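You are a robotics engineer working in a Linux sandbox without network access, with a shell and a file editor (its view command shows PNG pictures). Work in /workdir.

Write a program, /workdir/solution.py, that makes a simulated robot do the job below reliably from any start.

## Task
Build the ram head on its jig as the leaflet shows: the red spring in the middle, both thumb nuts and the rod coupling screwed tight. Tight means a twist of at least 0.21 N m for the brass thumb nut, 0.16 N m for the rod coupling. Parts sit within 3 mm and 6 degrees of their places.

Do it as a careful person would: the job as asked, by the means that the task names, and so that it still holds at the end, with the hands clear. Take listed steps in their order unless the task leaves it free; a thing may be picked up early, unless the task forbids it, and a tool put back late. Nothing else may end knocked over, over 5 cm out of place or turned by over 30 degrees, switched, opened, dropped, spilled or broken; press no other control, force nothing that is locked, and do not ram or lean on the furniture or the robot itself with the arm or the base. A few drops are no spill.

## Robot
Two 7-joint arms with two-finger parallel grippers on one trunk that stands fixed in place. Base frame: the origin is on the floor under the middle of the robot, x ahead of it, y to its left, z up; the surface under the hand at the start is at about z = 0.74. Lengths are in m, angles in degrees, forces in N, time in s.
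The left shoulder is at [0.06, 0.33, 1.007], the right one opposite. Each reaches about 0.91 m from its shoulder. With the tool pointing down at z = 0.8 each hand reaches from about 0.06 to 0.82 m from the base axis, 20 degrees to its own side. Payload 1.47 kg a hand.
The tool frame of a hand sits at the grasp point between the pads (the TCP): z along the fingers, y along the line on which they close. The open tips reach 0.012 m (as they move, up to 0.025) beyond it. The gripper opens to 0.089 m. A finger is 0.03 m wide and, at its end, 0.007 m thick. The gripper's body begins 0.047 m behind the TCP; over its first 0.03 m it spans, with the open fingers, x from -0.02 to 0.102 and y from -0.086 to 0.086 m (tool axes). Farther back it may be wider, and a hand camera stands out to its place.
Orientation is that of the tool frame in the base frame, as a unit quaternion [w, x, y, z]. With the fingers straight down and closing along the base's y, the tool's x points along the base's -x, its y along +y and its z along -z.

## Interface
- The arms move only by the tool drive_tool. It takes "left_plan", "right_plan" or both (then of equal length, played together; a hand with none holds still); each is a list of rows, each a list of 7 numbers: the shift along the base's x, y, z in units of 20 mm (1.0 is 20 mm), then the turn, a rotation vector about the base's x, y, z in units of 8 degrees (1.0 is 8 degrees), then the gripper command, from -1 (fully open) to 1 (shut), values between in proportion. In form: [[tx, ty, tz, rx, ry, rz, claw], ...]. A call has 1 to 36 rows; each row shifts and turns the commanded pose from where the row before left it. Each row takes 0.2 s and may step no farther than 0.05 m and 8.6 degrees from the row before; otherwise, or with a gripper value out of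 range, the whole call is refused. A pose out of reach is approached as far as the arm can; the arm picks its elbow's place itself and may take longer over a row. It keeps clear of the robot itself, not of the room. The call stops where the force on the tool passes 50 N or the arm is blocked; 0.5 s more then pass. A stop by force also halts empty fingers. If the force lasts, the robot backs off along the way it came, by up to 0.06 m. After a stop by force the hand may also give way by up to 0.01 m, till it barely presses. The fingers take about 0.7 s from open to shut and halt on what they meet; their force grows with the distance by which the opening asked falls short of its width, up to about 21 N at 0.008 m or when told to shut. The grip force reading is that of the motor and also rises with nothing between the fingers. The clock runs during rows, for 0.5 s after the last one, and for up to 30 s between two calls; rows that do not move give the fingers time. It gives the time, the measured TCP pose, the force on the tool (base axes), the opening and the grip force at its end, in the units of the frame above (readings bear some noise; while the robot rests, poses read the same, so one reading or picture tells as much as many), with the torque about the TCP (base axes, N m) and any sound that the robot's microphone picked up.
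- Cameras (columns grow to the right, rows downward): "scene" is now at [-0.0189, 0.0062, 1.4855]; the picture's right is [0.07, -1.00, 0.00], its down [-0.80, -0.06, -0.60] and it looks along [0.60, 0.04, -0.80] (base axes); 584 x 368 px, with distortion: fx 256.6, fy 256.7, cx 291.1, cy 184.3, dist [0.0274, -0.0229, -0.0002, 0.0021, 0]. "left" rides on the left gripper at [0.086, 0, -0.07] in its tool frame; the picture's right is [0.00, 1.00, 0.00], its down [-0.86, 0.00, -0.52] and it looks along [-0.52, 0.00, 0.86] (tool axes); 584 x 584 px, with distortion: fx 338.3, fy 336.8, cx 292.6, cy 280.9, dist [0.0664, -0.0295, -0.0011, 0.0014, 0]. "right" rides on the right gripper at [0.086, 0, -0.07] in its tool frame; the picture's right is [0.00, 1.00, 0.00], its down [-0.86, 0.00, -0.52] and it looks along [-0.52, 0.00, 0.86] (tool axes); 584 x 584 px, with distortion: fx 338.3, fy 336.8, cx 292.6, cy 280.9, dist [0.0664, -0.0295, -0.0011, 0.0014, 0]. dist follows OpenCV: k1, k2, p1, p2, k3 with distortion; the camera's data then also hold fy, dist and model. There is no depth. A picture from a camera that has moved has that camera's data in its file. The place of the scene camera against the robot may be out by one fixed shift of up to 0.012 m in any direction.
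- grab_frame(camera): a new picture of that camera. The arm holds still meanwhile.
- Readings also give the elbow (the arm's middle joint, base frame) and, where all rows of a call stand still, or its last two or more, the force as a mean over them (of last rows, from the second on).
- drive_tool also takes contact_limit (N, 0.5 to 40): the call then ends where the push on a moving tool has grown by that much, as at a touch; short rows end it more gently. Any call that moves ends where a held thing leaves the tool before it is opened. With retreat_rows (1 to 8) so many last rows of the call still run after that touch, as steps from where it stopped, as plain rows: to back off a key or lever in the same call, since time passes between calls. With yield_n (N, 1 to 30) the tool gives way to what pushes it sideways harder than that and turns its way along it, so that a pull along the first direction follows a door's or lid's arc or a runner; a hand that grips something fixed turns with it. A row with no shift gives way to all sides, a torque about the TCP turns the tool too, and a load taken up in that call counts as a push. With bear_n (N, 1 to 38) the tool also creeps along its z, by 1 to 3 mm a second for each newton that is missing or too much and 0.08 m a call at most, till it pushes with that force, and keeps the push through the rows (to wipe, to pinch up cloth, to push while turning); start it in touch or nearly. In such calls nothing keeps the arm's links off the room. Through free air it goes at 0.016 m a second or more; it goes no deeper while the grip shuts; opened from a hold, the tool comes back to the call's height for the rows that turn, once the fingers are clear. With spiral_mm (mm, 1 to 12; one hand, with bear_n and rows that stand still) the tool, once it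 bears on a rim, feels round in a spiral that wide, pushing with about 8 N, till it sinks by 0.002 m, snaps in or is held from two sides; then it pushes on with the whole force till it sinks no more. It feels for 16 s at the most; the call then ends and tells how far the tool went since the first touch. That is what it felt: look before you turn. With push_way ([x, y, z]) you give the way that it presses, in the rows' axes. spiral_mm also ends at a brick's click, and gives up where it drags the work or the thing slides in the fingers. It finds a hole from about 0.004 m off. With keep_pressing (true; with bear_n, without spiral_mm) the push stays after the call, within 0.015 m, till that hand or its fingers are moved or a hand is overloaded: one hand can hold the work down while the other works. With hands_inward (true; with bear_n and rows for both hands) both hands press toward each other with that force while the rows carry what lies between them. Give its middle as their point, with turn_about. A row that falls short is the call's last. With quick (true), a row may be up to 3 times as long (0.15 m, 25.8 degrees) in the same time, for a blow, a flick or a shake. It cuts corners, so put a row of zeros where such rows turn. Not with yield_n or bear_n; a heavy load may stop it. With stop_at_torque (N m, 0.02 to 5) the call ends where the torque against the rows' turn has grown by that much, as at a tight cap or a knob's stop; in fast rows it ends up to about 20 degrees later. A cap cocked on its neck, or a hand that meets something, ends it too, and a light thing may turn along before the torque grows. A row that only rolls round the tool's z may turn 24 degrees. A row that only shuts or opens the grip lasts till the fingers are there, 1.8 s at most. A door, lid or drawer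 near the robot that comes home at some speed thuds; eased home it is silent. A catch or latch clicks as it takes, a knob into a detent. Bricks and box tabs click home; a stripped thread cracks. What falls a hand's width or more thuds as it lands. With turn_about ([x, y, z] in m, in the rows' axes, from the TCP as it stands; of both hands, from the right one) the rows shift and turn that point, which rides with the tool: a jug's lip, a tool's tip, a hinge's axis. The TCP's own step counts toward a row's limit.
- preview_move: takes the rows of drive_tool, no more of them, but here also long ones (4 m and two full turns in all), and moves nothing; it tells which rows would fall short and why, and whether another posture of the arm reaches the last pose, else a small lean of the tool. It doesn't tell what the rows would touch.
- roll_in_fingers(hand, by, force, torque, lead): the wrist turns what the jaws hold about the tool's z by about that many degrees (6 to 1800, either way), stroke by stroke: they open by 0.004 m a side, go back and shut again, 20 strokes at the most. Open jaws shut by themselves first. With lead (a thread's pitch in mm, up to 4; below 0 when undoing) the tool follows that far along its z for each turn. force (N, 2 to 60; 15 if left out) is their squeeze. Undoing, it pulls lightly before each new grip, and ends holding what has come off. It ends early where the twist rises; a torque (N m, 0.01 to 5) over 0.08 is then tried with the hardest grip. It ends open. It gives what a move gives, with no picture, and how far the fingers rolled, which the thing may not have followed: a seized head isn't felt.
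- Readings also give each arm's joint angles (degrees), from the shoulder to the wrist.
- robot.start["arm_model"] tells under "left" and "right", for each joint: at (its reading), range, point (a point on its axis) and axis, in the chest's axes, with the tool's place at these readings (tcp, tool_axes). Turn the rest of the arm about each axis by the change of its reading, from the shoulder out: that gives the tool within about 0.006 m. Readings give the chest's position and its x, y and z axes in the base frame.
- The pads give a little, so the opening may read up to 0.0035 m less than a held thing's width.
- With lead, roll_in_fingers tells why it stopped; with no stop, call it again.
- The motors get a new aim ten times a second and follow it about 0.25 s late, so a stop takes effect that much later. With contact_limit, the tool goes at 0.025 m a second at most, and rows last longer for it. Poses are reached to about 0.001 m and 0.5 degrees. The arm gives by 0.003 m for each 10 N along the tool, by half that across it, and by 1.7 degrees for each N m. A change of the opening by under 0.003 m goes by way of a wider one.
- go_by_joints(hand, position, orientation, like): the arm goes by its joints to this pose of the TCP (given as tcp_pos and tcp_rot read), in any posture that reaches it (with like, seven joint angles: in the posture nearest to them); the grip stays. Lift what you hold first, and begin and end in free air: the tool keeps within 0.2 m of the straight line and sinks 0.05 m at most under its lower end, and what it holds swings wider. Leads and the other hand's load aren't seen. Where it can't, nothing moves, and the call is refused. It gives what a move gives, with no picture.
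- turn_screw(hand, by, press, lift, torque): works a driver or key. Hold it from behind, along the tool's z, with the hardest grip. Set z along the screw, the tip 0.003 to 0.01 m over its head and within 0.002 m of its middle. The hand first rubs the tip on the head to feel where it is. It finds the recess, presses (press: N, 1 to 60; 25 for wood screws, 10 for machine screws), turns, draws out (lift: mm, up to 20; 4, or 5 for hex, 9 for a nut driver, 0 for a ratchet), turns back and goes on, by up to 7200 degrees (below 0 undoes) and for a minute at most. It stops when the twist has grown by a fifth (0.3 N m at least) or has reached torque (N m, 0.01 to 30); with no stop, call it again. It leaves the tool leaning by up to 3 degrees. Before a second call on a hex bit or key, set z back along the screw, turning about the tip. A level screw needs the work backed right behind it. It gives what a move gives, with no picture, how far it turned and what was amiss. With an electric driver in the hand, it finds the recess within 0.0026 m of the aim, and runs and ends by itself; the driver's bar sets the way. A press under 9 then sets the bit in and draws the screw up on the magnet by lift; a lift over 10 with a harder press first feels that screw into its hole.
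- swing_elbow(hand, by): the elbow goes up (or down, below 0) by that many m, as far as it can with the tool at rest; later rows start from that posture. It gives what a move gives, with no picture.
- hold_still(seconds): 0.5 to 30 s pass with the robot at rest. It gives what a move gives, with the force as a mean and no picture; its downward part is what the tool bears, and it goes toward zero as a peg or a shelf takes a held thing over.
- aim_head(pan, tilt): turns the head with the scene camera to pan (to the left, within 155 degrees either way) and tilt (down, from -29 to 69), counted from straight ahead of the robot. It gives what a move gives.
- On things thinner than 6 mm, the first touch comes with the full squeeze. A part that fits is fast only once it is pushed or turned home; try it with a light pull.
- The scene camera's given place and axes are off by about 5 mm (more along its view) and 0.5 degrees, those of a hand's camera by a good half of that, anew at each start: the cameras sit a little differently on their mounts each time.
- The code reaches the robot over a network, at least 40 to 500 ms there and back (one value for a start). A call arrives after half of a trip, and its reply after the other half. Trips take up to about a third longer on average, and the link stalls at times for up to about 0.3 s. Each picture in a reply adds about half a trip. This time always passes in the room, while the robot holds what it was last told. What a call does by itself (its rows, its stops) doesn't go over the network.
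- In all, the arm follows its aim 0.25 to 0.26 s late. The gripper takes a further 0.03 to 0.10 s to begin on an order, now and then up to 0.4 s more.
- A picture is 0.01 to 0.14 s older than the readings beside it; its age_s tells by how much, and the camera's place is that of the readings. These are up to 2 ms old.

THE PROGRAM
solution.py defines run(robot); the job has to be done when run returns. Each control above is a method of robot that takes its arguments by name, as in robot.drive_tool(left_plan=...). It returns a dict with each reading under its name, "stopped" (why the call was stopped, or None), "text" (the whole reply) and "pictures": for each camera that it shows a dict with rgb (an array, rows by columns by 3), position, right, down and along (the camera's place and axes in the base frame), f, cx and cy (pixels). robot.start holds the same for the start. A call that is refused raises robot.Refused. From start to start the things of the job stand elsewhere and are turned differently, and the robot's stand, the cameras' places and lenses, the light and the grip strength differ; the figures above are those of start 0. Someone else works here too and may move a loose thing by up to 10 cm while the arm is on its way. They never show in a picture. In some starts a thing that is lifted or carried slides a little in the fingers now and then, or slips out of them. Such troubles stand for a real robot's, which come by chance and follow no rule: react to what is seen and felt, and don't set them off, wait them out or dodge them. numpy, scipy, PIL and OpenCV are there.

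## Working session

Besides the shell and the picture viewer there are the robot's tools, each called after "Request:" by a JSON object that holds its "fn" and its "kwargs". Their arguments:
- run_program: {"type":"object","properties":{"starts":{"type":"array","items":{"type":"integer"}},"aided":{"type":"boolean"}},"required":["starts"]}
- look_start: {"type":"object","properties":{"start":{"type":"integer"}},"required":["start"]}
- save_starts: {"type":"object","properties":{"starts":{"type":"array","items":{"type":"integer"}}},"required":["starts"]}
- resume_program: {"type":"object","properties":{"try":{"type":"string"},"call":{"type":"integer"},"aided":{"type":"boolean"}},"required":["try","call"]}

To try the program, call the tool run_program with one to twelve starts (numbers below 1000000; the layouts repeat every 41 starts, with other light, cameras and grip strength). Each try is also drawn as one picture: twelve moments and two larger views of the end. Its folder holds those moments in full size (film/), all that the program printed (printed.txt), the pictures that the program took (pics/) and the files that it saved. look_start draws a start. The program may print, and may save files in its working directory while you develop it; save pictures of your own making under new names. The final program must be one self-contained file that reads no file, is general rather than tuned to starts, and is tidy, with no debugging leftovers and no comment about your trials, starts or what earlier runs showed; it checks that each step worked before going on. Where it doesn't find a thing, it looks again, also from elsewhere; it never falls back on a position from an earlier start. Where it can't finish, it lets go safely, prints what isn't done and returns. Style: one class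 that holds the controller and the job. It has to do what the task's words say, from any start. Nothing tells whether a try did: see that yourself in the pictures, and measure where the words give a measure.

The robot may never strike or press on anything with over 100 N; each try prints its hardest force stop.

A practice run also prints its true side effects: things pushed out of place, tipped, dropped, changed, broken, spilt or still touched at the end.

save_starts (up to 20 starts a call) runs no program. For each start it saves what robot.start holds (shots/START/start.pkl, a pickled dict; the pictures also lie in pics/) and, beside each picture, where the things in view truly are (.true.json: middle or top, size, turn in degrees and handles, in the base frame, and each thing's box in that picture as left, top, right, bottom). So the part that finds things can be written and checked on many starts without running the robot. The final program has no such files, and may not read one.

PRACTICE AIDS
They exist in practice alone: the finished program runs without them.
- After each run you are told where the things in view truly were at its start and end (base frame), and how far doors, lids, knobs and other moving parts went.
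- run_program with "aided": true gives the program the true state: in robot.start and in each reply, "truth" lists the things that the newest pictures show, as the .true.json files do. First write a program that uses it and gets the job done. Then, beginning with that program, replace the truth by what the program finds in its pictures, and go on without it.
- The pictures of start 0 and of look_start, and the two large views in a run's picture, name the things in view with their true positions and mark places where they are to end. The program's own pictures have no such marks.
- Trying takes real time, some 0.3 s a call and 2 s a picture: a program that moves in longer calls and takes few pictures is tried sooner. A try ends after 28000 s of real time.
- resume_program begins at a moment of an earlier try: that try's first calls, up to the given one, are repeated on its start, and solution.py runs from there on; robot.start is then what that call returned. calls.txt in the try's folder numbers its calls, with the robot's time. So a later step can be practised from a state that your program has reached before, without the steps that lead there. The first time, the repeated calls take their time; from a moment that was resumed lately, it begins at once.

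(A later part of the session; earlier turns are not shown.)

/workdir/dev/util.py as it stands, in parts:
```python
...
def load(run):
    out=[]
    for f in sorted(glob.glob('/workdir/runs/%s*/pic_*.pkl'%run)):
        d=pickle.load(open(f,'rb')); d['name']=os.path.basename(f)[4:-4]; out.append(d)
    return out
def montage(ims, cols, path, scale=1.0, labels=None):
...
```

```bash
cd /workdir; cat dev/base.py dev/mech.py dev/ex5.py dev/ex6.py dev/util.py
```

```text
import numpy as np, cv2, pickle
from scipy.spatial.transform import Rotation as Rot

def quat_to_R(q):
    return Rot.from_quat([q[1], q[2], q[3], q[0]]).as_matrix()
def R_to_quat(R):
    q = Rot.from_matrix(R).as_quat()
    return [float(q[3]), float(q[0]), float(q[1]), float(q[2])]
DOWN = np.diag([-1., 1., -1.])
def Rz(d): return Rot.from_euler('z', d, degrees=True).as_matrix()
def Ry(d): return Rot.from_euler('y', d, degrees=True).as_matrix()
def Rx(d): return Rot.from_euler('x', d, degrees=True).as_matrix()

class B:
    def __init__(s, robot):
        s.r = robot; s.last = robot.start
        s.grip = {'left': -1., 'right': -1.}
        s.n = 0
    def pose(s, h):
        return np.array(s.last[h+'_tcp_pos'], float), quat_to_R(s.last[h+'_tcp_rot'])
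    def rows(s, h, p, R, step=0.04, ang=8.0, g=None, p0=None, R0=None):
        if p0 is None: p0, R0 = s.pose(h)
        if R is None: R = R0
        d = np.array(p) - p0
        rv = Rot.from_matrix(R @ R0.T).as_rotvec(degrees=True)
        n = int(max(1, np.ceil(np.linalg.norm(d)/step), np.ceil(np.linalg.norm(rv)/ang)))
        if g is not None: s.grip[h] = g
        return [[*map(float, d/n/0.02), *map(float, rv/n/8), float(s.grip[h])] for _ in range(n)]
    def drive(s, h, rows, **kw):
        for i in range(0, len(rows), 36):
            s.last = s.r.drive_tool(**{h+'_plan': rows[i:i+36]}, **kw)
            if s.last['stopped']:
                print('stopped', s.last['stopped']); break
        return s.last
    def move(s, h, p, R=None, step=0.04, g=None, **kw):
        r = s.drive(h, s.rows(h, p, R, step, g=g), **kw)
        q, Q = s.pose(h)
        print(h, 'to', np.round(p, 4), 'err', np.round((q-np.array(p))*1000, 1), 'ang', None if R is None else np.round(Rot.from_matrix(Q@R.T).as_rotvec(degrees=True), 2), r[h+'_joint angles'], 't', r['t'])
        return r
    def snap(s, cam, name=None):
        r = s.r.grab_frame(camera=cam)
        pic = r['pictures'][cam]
        s.n += 1
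        with open('pic_%02d_%s.pkl' % (s.n, name or cam), 'wb') as f:
            pickle.dump({'pic': pic, 'read': {k: v for k, v in r.items() if k != 'pictures'}}, f)
        return pic
J = np.array([0.6096, -0.0297, 0.74])
class M(B):
    def __init__(s, robot):
        B.__init__(s, robot); s.tilt = 0; s.f = open('log.txt', 'w')
    def log(s, *a):
        print(*a, file=s.f, flush=True)
    def st(s, h, tag, p=None):
        r = s.last; q, Q = s.pose(h)
        s.log(tag, 't', r['t'], q, '' if p is None else 'err %s' % np.round((q - p) * 1000, 1), 'lean', np.round(np.degrees(Q[:2, 2]), 1), 'F', r[h+'_force'], 'T', r[h+'_wrist_torque'], 'gap', r[h+'_finger_gap'], r[h+'_finger_force'], r['stopped'])
    def yaw(s, h):
        q, Q = s.pose(h); sd = 1 if h == 'left' else -1
        az = np.degrees(np.arctan2(q[1] - sd * 0.33, q[0] - 0.06))
        y = np.degrees(np.arctan2(-Q[0, 1], Q[1, 1])); want = az + sd * (s.last[h + '_joint angles'][6] + 180)
        return y + 360 * round((want - y) / 360)
    def go(s, h, p, yaw, gap=None):
        if gap is not None: s.grip[h] = 1 - 2 * gap / 0.089
        p0, _ = s.pose(h); y0 = s.yaw(h)
        n = int(np.ceil(max(np.linalg.norm(np.array(p) - p0) / 0.04, abs(yaw - y0) / 8.0, 1)))
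        rows = []; pp, RR = s.pose(h)
        for i in range(1, n + 1):
            k = i / n
            q = p0 + k * (np.array(p) - p0); Q = Rz(y0 + k * (yaw - y0)) @ Ry(s.tilt) @ DOWN
            rows += s.rows(h, q, Q, step=0.05, ang=8.55, p0=pp, R0=RR); pp, RR = q, Q
        s.drive(h, rows)
    def drive(s, h, rows, **kw):
        for i in range(0, len(rows), 36):
            s.last = s.r.drive_tool(**{h+'_plan': rows[i:i+36]}, **kw)
            if s.last['stopped']: break
    def to(s, h, p, step=0.02, **kw):
        s.drive(h, s.rows(h, p, None, step), **kw)
    def claw(s, h, gap):
        s.grip[h] = 1 - 2 * gap / 0.089; s.drive(h, [[0, 0, 0, 0, 0, 0, s.grip[h]]])
    def pick(s, h, xy, tipz, width, yaw, off=0.0):
        p = np.array([*xy, 0.74 + tipz + 0.025]) + Rz(yaw) @ DOWN @ [off + 0.02 * np.sin(np.radians(s.tilt)), 0, 0]
        s.go(h, [p[0], p[1], 0.93], yaw, width + 0.014); s.go(h, p + [0, 0, 0.055], yaw); s.to(h, p + [0, 0, 0.035]); s.st(h, ' pre', p + [0, 0, 0.035])
        s.to(h, p, contact_limit=6); s.st(h, ' down', p)
        s.claw(h, 0.0); s.st(h, ' shut', p)
        q, Q = s.pose(h); inh = Q.T @ (np.array([*xy, 0.74]) - q); inh[1] = 0
        s.to(h, [p[0], p[1], 0.93], step=0.03); s.st(h, ' up')
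        return inh
    def put(s, h, inh, target, entry, yaw, width, tag, release=True, lim=4):
        # target: where the part's foot ends; entry: height of the foot when it meets the rim
        def tcp(z):
            return np.array([target[0], target[1], z]) - s.pose(h)[1] @ inh
        s.go(h, [target[0], target[1], 0.93], yaw)
        s.go(h, tcp(entry + 0.022), yaw); s.st(h, tag + ' a', tcp(entry + 0.022))
        for dz in (0.011, 0.003):
            s.to(h, tcp(entry + dz)); s.st(h, tag + ' b', tcp(entry + dz))
        s.to(h, tcp(target[2] - 0.001), contact_limit=lim); s.st(h, tag + ' in', tcp(target[2]))
        if release and s.pose(h)[0][2] - tcp(target[2])[2] > 0.004:
            s.drive(h, [[0, 0, 0, 0, 0, 0, 1.0]] * 3, bear_n=8, spiral_mm=4); s.st(h, tag + ' spiral', tcp(target[2])); s.log(s.last['text'][-500:])
        if release:
            s.claw(h, width + 0.005); s.st(h, tag + ' open')
            s.to(h, s.pose(h)[0] + [0, 0, 0.06]); s.to(h, [*s.pose(h)[0][:2], 0.93])
    def roll(s, h, **kw):
        s.last = s.r.roll_in_fingers(hand=h, **kw); s.st(h, 'roll %s' % kw)
        s.log([l for l in s.last['text'].split('\n') if not l.startswith(('left_', 'right_', 'chest', 'head', 't:'))], [k for k in s.last if not k.startswith(('left_', 'right_'))])
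J = np.array([0.6096, -0.0297, 0.74])
class M(B):
    def __init__(s, robot):
        B.__init__(s, robot); s.f = open('log.txt', 'w')
    def log(s, *a):
        print(*a, file=s.f, flush=True)
    def st(s, h, tag, p=None):
        r = s.last; q, Q = s.pose(h)
        s.log(tag, 't', r['t'], q, '' if p is None else 'err %s' % np.round((q - p) * 1000, 1), 'lean', np.round(np.degrees(Q[:2, 2]), 1), 'F', r[h+'_force'], 'T', r[h+'_wrist_torque'], 'gap', r[h+'_finger_gap'], r[h+'_finger_force'], r['stopped'])
    def yaw(s, h):
        q, Q = s.pose(h); sd = 1 if h == 'left' else -1
        az = np.degrees(np.arctan2(q[1] - sd * 0.33, q[0] - 0.06))
        y = np.degrees(np.arctan2(-Q[0, 1], Q[1, 1])); want = az + sd * (s.last[h + '_joint angles'][6] + 180)
        return y + 360 * round((want - y) / 360)
    def go(s, h, p, yaw, gap=None):
        if gap is not None: s.grip[h] = 1 - 2 * gap / 0.089
        p0, _ = s.pose(h); y0 = s.yaw(h)
        n = int(np.ceil(max(np.linalg.norm(np.array(p) - p0) / 0.04, abs(yaw - y0) / 8.0, 1)))
        rows = []; pp, RR = s.pose(h)
        for i in range(1, n + 1):
            k = i / n
            q = p0 + k * (np.array(p) - p0); Q = Rz(y0 + k * (yaw - y0)) @ DOWN
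            rows += s.rows(h, q, Q, step=0.05, ang=8.55, p0=pp, R0=RR); pp, RR = q, Q
        s.drive(h, rows)
    def drive(s, h, rows, **kw):
        for i in range(0, len(rows), 36):
            s.last = s.r.drive_tool(**{h+'_plan': rows[i:i+36]}, **kw)
            if s.last['stopped']: break
    def to(s, h, p, step=0.02, **kw):
        s.drive(h, s.rows(h, p, None, step), **kw)
    def claw(s, h, gap):
        s.grip[h] = 1 - 2 * gap / 0.089; s.drive(h, [[0, 0, 0, 0, 0, 0, s.grip[h]]])
    def pick(s, h, xy, tipz, width, yaw, off=0.0):
        p = np.array([*xy, 0.74 + tipz + 0.025]) + Rz(yaw) @ DOWN @ [off, 0, 0]
        s.go(h, [p[0], p[1], 0.93], yaw, width + 0.014); s.go(h, p + [0, 0, 0.055], yaw); s.to(h, p + [0, 0, 0.035]); s.st(h, ' pre', p + [0, 0, 0.035])
        s.to(h, p, contact_limit=6); s.st(h, ' down', p)
        s.claw(h, 0.0); s.st(h, ' shut', p)
        q, Q = s.pose(h); inh = Q.T @ (np.array([*xy, 0.74]) - q); inh[1] = 0
        s.to(h, [p[0], p[1], 0.93], step=0.03); s.st(h, ' up')
        return inh
    def put(s, h, inh, target, entry, yaw, width, tag, release=True, lim=4):
        # target: where the part's foot ends; entry: height of the foot when it meets the rim
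        def tcp(z):
            return np.array([target[0], target[1], z]) - s.pose(h)[1] @ inh
        s.go(h, [target[0], target[1], 0.93], yaw)
        s.go(h, tcp(entry + 0.022), yaw); s.st(h, tag + ' a', tcp(entry + 0.022))
        for dz in (0.011, 0.003):
            s.to(h, tcp(entry + dz)); s.st(h, tag + ' b', tcp(entry + dz))
        s.to(h, tcp(target[2] - 0.001), contact_limit=lim); s.st(h, tag + ' in', tcp(target[2]))
        if release and s.pose(h)[0][2] - tcp(target[2])[2] > 0.004:
            s.drive(h, [[0, 0, 0, 0, 0, 0, 1.0]] * 3, bear_n=8, spiral_mm=4); s.st(h, tag + ' spiral', tcp(target[2])); s.log(s.last['text'][-500:])
        if release:
            s.claw(h, width + 0.005); s.st(h, tag + ' open')
            s.to(h, s.pose(h)[0] + [0, 0, 0.06]); s.to(h, [*s.pose(h)[0][:2], 0.93])
    def roll(s, h, **kw):
        s.last = s.r.roll_in_fingers(hand=h, **kw); s.st(h, 'roll %s' % kw)
        s.log([l for l in s.last['text'].split('\n') if not l.startswith(('left_', 'right_', 'chest', 'head', 't:'))], [k for k in s.last if not k.startswith(('left_', 'right_'))])
def run(robot):
    np.set_printoptions(suppress=True, precision=4)
    b = M(robot)
    holes = [J + [0.0415 * np.cos(a), 0.0415 * np.sin(a), 0] for a in np.radians(np.arange(0, 360, 60))]
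    holes = [J] + holes
    b.go('right', [0.33, -0.45, 1.05], -90)
    P = [(0.488, -0.004), (0.378, 0.167), (0.35, 0.078), (0.45, 0.39), (0.65, 0.424), (0.76, 0.34), (0.573, -0.152)]
    for i, (xy, t) in enumerate(zip(P, holes)):
        h, sd = ('left', 1) if i < 6 else ('right', -1)
        if i == 6: b.go('left', [0.33, 0.45, 1.05], 90)
        inh = b.pick(h, xy, 0.0405, 0.022, sd * 90)
        b.put(h, inh, t + [0, 0, 0.013], 0.792, sd * 90, 0.022, 'punch%d' % i)
    h = 'right'; b.snap(h)
    S = [(0.48, -0.247), (0.419, -0.339), (0.62, -0.168), (0.501, -0.153), (0.492, -0.323), (0.489, -0.098), (0.562, -0.273)]
    for i, (xy, t) in enumerate(zip(S, holes)):
        inh = b.pick(h, xy, 0.010, 0.0196, -90)
        b.put(h, inh, t + [0, 0, 0.062], 0.813, -90, 0.0196, 'spring%d' % i)
    b.snap(h)
    for xy, sy in (((0.5527, -0.4395), 1), ((0.6213, -0.3473), -1)):
        inh = b.pick(h, xy, 0.020, 0.0176, -90, off=-sy * 0.005)
        b.put(h, inh, J + [0, sy * 0.062, 0.052], 0.8495, -90, 0.0176, 'sleeve')
    b.snap(h); b.go('right', [0.33, -0.45, 1.05], -90)
    h = 'left'
    inh = b.pick(h, (0.7321, 0.2126), 0.010, 0.0276, 180.4); b.snap(h)
    b.put(h, inh, J + [0, 0, 0.088], 0.8495, 90, 0.0276, 'plate', lim=5); b.snap(h)
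    b.go('left', [0.33, 0.45, 1.05], 90)
    h = 'right'
    for xy, t, w, tip in (((0.645, -0.2691), J + [0, -0.062, 0.1095], 0.0266, 0.004), ((0.751, -0.2053), J + [0, 0.062, 0.1095], 0.0266, 0.004), ((0.7405, -0.3841), J + [0, 0, 0.129], 0.03, 0.004)):
        inh = b.pick(h, xy, tip, w, -150)
        b.put(h, inh, t - [0, 0, 0.006], t[2], -150, w, 'nut', release=False); b.snap(h)
        for k in range(5):
            b.roll(h, by=1440, lead=1.25, torque=0.28)
            if b.last['stopped'] or 'twist' in b.last['text']: break
        b.snap(h)
        b.grip[h] = 1 - 2 * (w + 0.01) / 0.089
        b.to(h, b.pose(h)[0] + [0, 0, 0.05]); b.snap(h); b.to(h, [*b.pose(h)[0][:2], 0.93])
def run(robot):
    np.set_printoptions(suppress=True, precision=4)
    b = M(robot); h = 'right'
    def hold(tag, t=1.0):
        b.last = robot.hold_still(seconds=t); b.st(h, tag + ' J7 %.1f' % b.last[h + '_joint angles'][6])
    def twist(deg, n=1, **kw):
        ax = b.pose(h)[1][:, 2]
        b.drive(h, [[0, 0, 0, *map(float, ax * deg / 8 / n), b.grip[h]]] * n, **kw)
    def probe():
        for i in range(5):
            b.claw(h, 0.0); out = []
            for i in range(8):
                twist(1.5); out.append(b.last[h + '_wrist_torque'][2])
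            b.log('  probe', out, b.last[h + '_finger_gap'], b.last[h + '_joint angles'][6])
            b.claw(h, 0.036); twist(-5)
        b.claw(h, 0.0); twist(30, 10, stop_at_torque=0.22); b.st(h, 'stop_at_torque J7 %.1f' % b.last[h + '_joint angles'][6]); b.log([l for l in b.last['text'].split('\n') if not l.startswith(('left', 'right_', 'chest', 'head', 't:'))])
        b.claw(h, 0.036)
    for xy, t, w, tip, tilt in (((0.645, -0.2691), J + [0, -0.062, 0.1095], 0.0266, 0.0035, 3), ((0.751, -0.2053), J + [0, 0.062, 0.1095], 0.0266, 0.0035, 0)):
        b.tilt = tilt
        inh = b.pick(h, xy, tip, w, -157)
        b.put(h, inh, t - [0, 0, 0.012], t[2], -157, w, 'nut', release=False); hold('on')
        z0 = t[2] - (b.pose(h)[1] @ inh)[2]
        if z0 - b.pose(h)[0][2] < 0.0045:
            b.drive(h, [[0, 0, 0, 0, 0, 0, 1.0]] * 3, bear_n=6, spiral_mm=3); b.st(h, 'spiral'); b.log(b.last['text'][-300:])
        b.drive(h, [[0, 0, 0, 0, 0, 0, 1.0]] * 6, bear_n=5); b.st(h, 'bear depth %.1f' % ((z0 - b.pose(h)[0][2]) * 1000)); b.snap(h)
        for k in range(5):
            b.roll(h, by=1800, lead=1.25, torque=0.25, force=60)
            if b.last['stopped']: break
        b.grip[h] = 1 - 2 * b.last[h + '_finger_gap'] / 0.089
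        probe(); b.snap(h)
        b.to(h, b.pose(h)[0] + [0, 0, 0.05]); b.snap(h); b.to(h, [*b.pose(h)[0][:2], 0.95])
import numpy as np, cv2, pickle, glob, os
from scipy.spatial.transform import Rotation as Rot
def load(run):
    out=[]
    for f in sorted(glob.glob('/workdir/runs/%s*/pic_*.pkl'%run)):
        d=pickle.load(open(f,'rb')); d['name']=os.path.basename(f)[4:-4]; out.append(d)
    return out
def montage(ims, cols, path, scale=1.0, labels=None):
    ims=[cv2.resize(np.ascontiguousarray(i),None,fx=scale,fy=scale,interpolation=cv2.INTER_AREA if scale<1 else cv2.INTER_CUBIC) for i in ims]
    h=max(i.shape[0] for i in ims); w=max(i.shape[1] for i in ims)
    rows=(len(ims)+cols-1)//cols
    M=np.zeros((rows*h,cols*w,3),np.uint8)
    for k,i in enumerate(ims):
        if i.ndim==2: i=cv2.cvtColor(i,cv2.COLOR_GRAY2RGB)
        i=i.copy()
        cv2.putText(i,str(labels[k] if labels is not None else k),(3,16),0,0.55,(255,255,0),2)
        M[k//cols*h:k//cols*h+i.shape[0],k%cols*w:k%cols*w+i.shape[1]]=i
    cv2.imwrite(path,M[:,:,::-1])
```

View /workdir/start0/pics/000_scene.png

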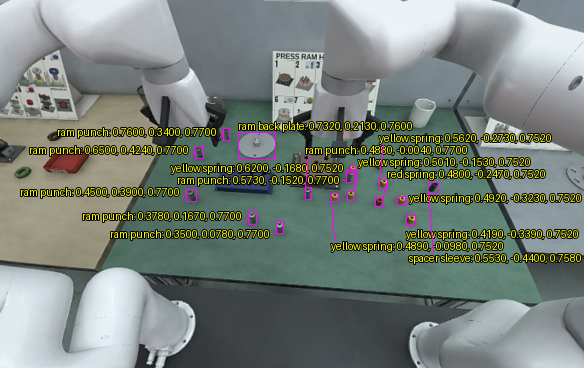

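```bash
cd /workdir; python3 -c "
import json
d=json.load(open('shots/2/pics/000_scene.true.json'))
print(d.keys())
for t in d['things']: print(t)
"; ls shots/2 shots/2/pics runs/006_start2 runs/007_start0 runs/009_start0 runs/009_start0/*/ | head -150; cat dev/ex4.py
```

```text
dict_keys(['time_s', 'things'])
{'name': 'ram punch', 'centre': [0.494, 0.237, 0.77], 'size': [0.022, 0.022, 0.06], 'yaw': 85.0, 'tilt': 0, 'foot_top_z': [0.74, 0.8], 'box': [218, 208, 226, 220]}
{'name': 'red spring', 'centre': [0.538, -0.118, 0.752], 'size': [0.02, 0.019, 0.025], 'yaw': -113.0, 'tilt': 0, 'foot_top_z': [0.74, 0.765], 'box': [320, 200, 325, 209]}
{'name': 'ram punch', 'centre': [0.653, 0.191, 0.75], 'size': [0.022, 0.022, 0.06], 'yaw': 29.0, 'tilt': 85, 'foot_top_z': [0.735, 0.765], 'box': [233, 179, 249, 186]}
{'name': 'yellow spring', 'centre': [0.633, -0.275, 0.752], 'size': [0.02, 0.019, 0.025], 'yaw': -128.0, 'tilt': 0, 'foot_top_z': [0.74, 0.765], 'box': [357, 180, 363, 188]}
{'name': 'ram punch', 'centre': [0.579, 0.164, 0.77], 'size': [0.022, 0.022, 0.06], 'yaw': 73.0, 'tilt': 0, 'foot_top_z': [0.74, 0.8], 'box': [242, 188, 248, 200]}
{'name': 'yellow spring', 'centre': [0.698, -0.072, 0.752], 'size': [0.02, 0.019, 0.025], 'yaw': -103.0, 'tilt': 0, 'foot_top_z': [0.74, 0.765], 'box': [304, 169, 310, 177]}
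{'name': 'ram punch', 'centre': [0.653, 0.424, 0.774], 'size': [0.022, 0.022, 0.06], 'yaw': 24.0, 'tilt': 0, 'foot_top_z': [0.744, 0.804], 'box': [176, 174, 183, 186]}
{'name': 'yellow spring', 'centre': [0.795, -0.065, 0.752], 'size': [0.02, 0.019, 0.025], 'yaw': -61.0, 'tilt': 0, 'foot_top_z': [0.74, 0.765], 'box': [302, 153, 307, 160]}
{'name': 'ram punch', 'centre': [0.575, 0.031, 0.77], 'size': [0.022, 0.022, 0.06], 'yaw': -38.0, 'tilt': 0, 'foot_top_z': [0.74, 0.8], 'box': [279, 188, 284, 201]}
{'name': 'yellow spring', 'centre': [0.713, -0.128, 0.752], 'size': [0.02, 0.019, 0.025], 'yaw': -75.0, 'tilt': 0, 'foot_top_z': [0.74, 0.765], 'box': [318, 166, 323, 173]}
{'name': 'ram punch', 'centre': [0.561, 0.105, 0.77], 'size': [0.022, 0.022, 0.06], 'yaw': 62.0, 'tilt': 0, 'foot_top_z': [0.74, 0.8], 'box': [258, 192, 264, 204]}
{'name': 'yellow spring', 'centre': [0.646, -0.082, 0.752], 'size': [0.02, 0.019, 0.025], 'yaw': -103.0, 'tilt': 0, 'foot_top_z': [0.74, 0.765], 'box': [308, 178, 313, 187]}
{'name': 'ram punch', 'centre': [0.71, 0.451, 0.77], 'size': [0.022, 0.022, 0.06], 'yaw': -47.0, 'tilt': 0, 'foot_top_z': [0.74, 0.8], 'box': [173, 164, 182, 175]}
{'name': 'yellow spring', 'centre': [0.622, -0.146, 0.752], 'size': [0.02, 0.019, 0.025], 'yaw': -106.0, 'tilt': 0, 'foot_top_z': [0.74, 0.765], 'box': [325, 183, 330, 191]}
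{'name': 'ram back plate', 'centre': [0.818, 0.275, 0.76], 'size': [0.152, 0.152, 0.041], 'yaw': -79.0, 'tilt': 0, 'foot_top_z': [0.74, 0.781], 'box': [209, 144, 244, 169]}
{'name': 'spacer sleeve', 'centre': [0.515, 0.173, 0.758], 'size': [0.018, 0.017, 0.036], 'yaw': 64.0, 'tilt': 0, 'foot_top_z': [0.74, 0.776], 'box': [238, 205, 245, 215]}
runs/006_start2:
calls.txt
film.png
pic_01_right.pkl
pic_02_right.pkl
pic_03_right.pkl
pic_04_right.pkl
pic_05_right.pkl
pic_06_right.pkl
pic_07_right.pkl
pic_08_right.pkl
pic_09_right.pkl
pic_10_right.pkl
pic_11_left.pkl
pic_12_left.pkl
pic_13_left.pkl
pic_14_left.pkl
pic_15_left.pkl
pic_16_left.pkl
pic_17_left.pkl
pic_18_left.pkl
pic_19_left.pkl
pic_20_left.pkl
printed.txt
solution.py

runs/007_start0:
calls.txt
film.png
log.txt
pic_01_right.pkl
pic_02_right.pkl
pic_03_right.pkl
pic_04_left.pkl
pic_05_left.pkl
pic_06_right.pkl
pic_07_right.pkl
pic_08_right.pkl
pic_09_right.pkl
pic_10_right.pkl
pic_11_right.pkl
pic_12_right.pkl
pic_13_right.pkl
pic_14_right.pkl
printed.txt
solution.py

runs/009_start0:
calls.txt
film
film.png
log.txt
pic_01_right.pkl
pic_02_right.pkl
pic_03_right.pkl
pic_04_right.pkl
pic_05_right.pkl
pic_06_right.pkl
pics
printed.txt
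solution.py

runs/009_start0/film/:
00_0s.png
01_34s.png
02_57s.png
03_92s.png
04_137s.png
05_194s.png
06_240s.png
07_334s.png
08_472s.png
09_714s.png
10_872s.png
11_1012s.png

runs/009_start0/pics/:
309_right.json
309_right.png
375_right.json
375_right.png
377_right.json
377_right.png
393_right.json
393_right.png
459_right.json
459_right.png
461_right.json
461_right.png

shots/2:
pics
start.pkl

shots/2/pics:
000_left.json
000_left.png
000_left.true.json
000_right.json
000_right.png
000_right.true.json
000_scene.json
000_scene.png
000_scene.true.json
def run(robot):
    b = B(robot)
    yawof = {'left': 0., 'right': 0.}; tiltof = dict(yawof)
    def go(h, p, yaw, tilt):
        p0, _ = b.pose(h); y0, t0 = yawof[h], tiltof[h]
        n = int(np.ceil(max(np.linalg.norm(np.array(p) - p0) / 0.045, np.hypot(yaw - y0, tilt - t0) / 8.3, 1)))
        rows = []; pp, RR = b.pose(h)
        for i in range(1, n + 1):
            s = i / n
            q = p0 + s * (np.array(p) - p0); Q = Rz(y0 + s * (yaw - y0)) @ Ry(t0 + s * (tilt - t0)) @ DOWN
            rows += b.rows(h, q, Q, step=0.05, ang=8.55, p0=pp, R0=RR); pp, RR = q, Q
        b.drive(h, rows + [[0, 0, 0, 0, 0, 0, b.grip[h]]]); yawof[h], tiltof[h] = yaw, tilt
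        q, Q = b.pose(h)
        print(h, np.round(p, 3), round(yaw), tilt, 'err', np.round((q - pp) * 1000, 1), b.last[h + '_joint angles'], b.last['t'])
    def camgo(h, cam, yaw, tilt):
        R = Rz(yaw) @ Ry(tilt) @ DOWN
        go(h, np.array(cam) - R @ np.array([0.086, 0, -0.07]), yaw, tilt)
        return b.snap(h)
    J = JIG[min(JIG, key=lambda k: np.abs(np.array(k) - np.r_[robot.start['truth'][0]['centre'][:2], robot.start['truth'][1]['centre'][:2]]).sum())]
    go('left', [0.33, 0.45, 1.05], 90, 0)
    for h, s in (('right', -1), ('left', 1)):
        go(h, [0.4, s * 0.35, 1.05], s * 90, 0)
        for x, y, t in [(0.58, 0.47, 5), (0.58, 0.28, 5), (0.58, 0.09, 5), (0.70, 0.09, 35), (0.70, 0.28, 35), (0.70, 0.47, 35)]:
            camgo(h, [x, s * y, 1.08], s * 180, t)
        S = np.array([0.06, s * 0.33]); d = np.array(J) - S; az = np.degrees(np.arctan2(d[1], d[0])); u = d / np.linalg.norm(d)
        for psi, tilt, hgt, pull in [(260, 0, 0.2, 0.07), (180, 30, 0.2, 0.02), (100, 0, 0.2, 0.07), (35, 0, 0.19, 0.06)]:
            yaw = az + s * psi
            R = Rz(yaw) @ Ry(tilt) @ DOWN
            al = R @ np.array([-0.38, 0, 0.925])
            cam = np.r_[np.array(J) - u * pull, 0.792] + al * hgt / al[2]
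            camgo(h, cam, yaw, tilt)
        go(h, [0.33, s * 0.45, 1.05], s * 90, 0)
```

```bash
cd /workdir/dev; python3 -c "
from util import *
for s in (2,14,15,18):
    P=load('006_start%d'%s)
    P=[p for p in P]
    montage([p['pic']['rgb'] for p in [P[i] for i in (10,11,12,13,14,15)]],3,'/tmp/m%d.png'%s,1.0)
"; cat lay.py jigs.py
```

```text
import sys, json; sys.path.insert(0,'/workdir/dev')
from util import *; from vis0 import *
ims=[]
for s in range(20):
    d=pickle.load(open('/workdir/shots/%d/start.pkl'%s,'rb'))
    best=None
    for cam in ('right','left','scene'):
        c=Cam(d['pictures'][cam]); res=0.002
        o=np.log(c.ortho(0.65,0,0.792,0.3,res).mean(-1).astype(np.float32)+10)
        for yaw in range(-30,30,2):
            T=np.zeros((65,65),np.float32)
            for k in range(7):
                a=np.radians(yaw+60*k); r=0.0415*(k<6)
                cv2.circle(T,(int(16*(32-r*np.sin(a)/res)),int(16*(32-r*np.cos(a)/res))),68,-1,-1,cv2.LINE_8,4)
            m=cv2.matchTemplate(o,cv2.GaussianBlur(T,(0,0),0.8),cv2.TM_CCOEFF_NORMED); a,b=np.unravel_index(m.argmax(),m.shape)
            if best is None or m.max()>best[0]: best=(round(float(m.max()),2),cam,round(0.95-(a+32)*res,3),round(0.3-(b+32)*res,3),yaw)
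    x,y=best[2:4]
    th=json.load(open('/workdir/shots/%d/pics/000_scene.true.json'%s))['things']
    far=sorted([(round(min(np.hypot(t['centre'][0]-0.06,abs(t['centre'][1])-0.33),9),3),t['name'][:9],*t['centre'][:2]) for t in th])[-2:]
    print(s,best,'dL %.3f dR %.3f'%(np.hypot(x-.06,y-.33),np.hypot(x-.06,y+.33)),[tuple(map(str,f)) for f in far])
    c=Cam(d['pictures']['scene'])
    ims.append(c.ortho(x,y,0.74,0.7,0.003)[100:350])
montage(ims[:12],3,'/workdir/pics/m1.png',1.0)
JIG = {(0.378, 0.167, 0.48, -0.247): (0.608, -0.034), (0.477, 0.328, 0.417, -0.285): (0.626, -0.086), (0.494, 0.237, 0.538, -0.118): (0.702, 0.06), (0.684, 0.123, 0.589, -0.371): (0.606, -0.034), (0.542, -0.034, 0.466, -0.32): (0.654, -0.088), (0.813, 0.381, 0.439, -0.153): (0.654, 0.072), (0.687, 0.254, 0.398, -0.304): (0.606, 0.066), (0.457, 0.134, 0.503, -0.281): (0.714, -0.078), (0.656, 0.176, 0.616, -0.387): (0.662, -0.082), (0.742, 0.276, 0.383, -0.314): (0.608, -0.082), (0.69, 0.3, 0.614, -0.288): (0.614, 0.012), (0.66, -0.018, 0.4, -0.409): (0.668, -0.128), (0.413, 0.18, 0.387, -0.337): (0.61, -0.132), (0.353, 0.033, 0.473, -0.399): (0.608, -0.128), (0.461, -0.087, 0.434, -0.41): (0.596, -0.026), (0.349, 0.173, 0.593, -0.392): (0.606, -0.08), (0.43, 0.313, 0.642, -0.273): (0.664, 0.068), (0.428, -0.031, 0.459, -0.506): (0.662, -0.08), (0.345, 0.235, 0.415, -0.43): (0.612, -0.13), (0.365, 0.133, 0.644, -0.307): (0.598, -0.02)}
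```

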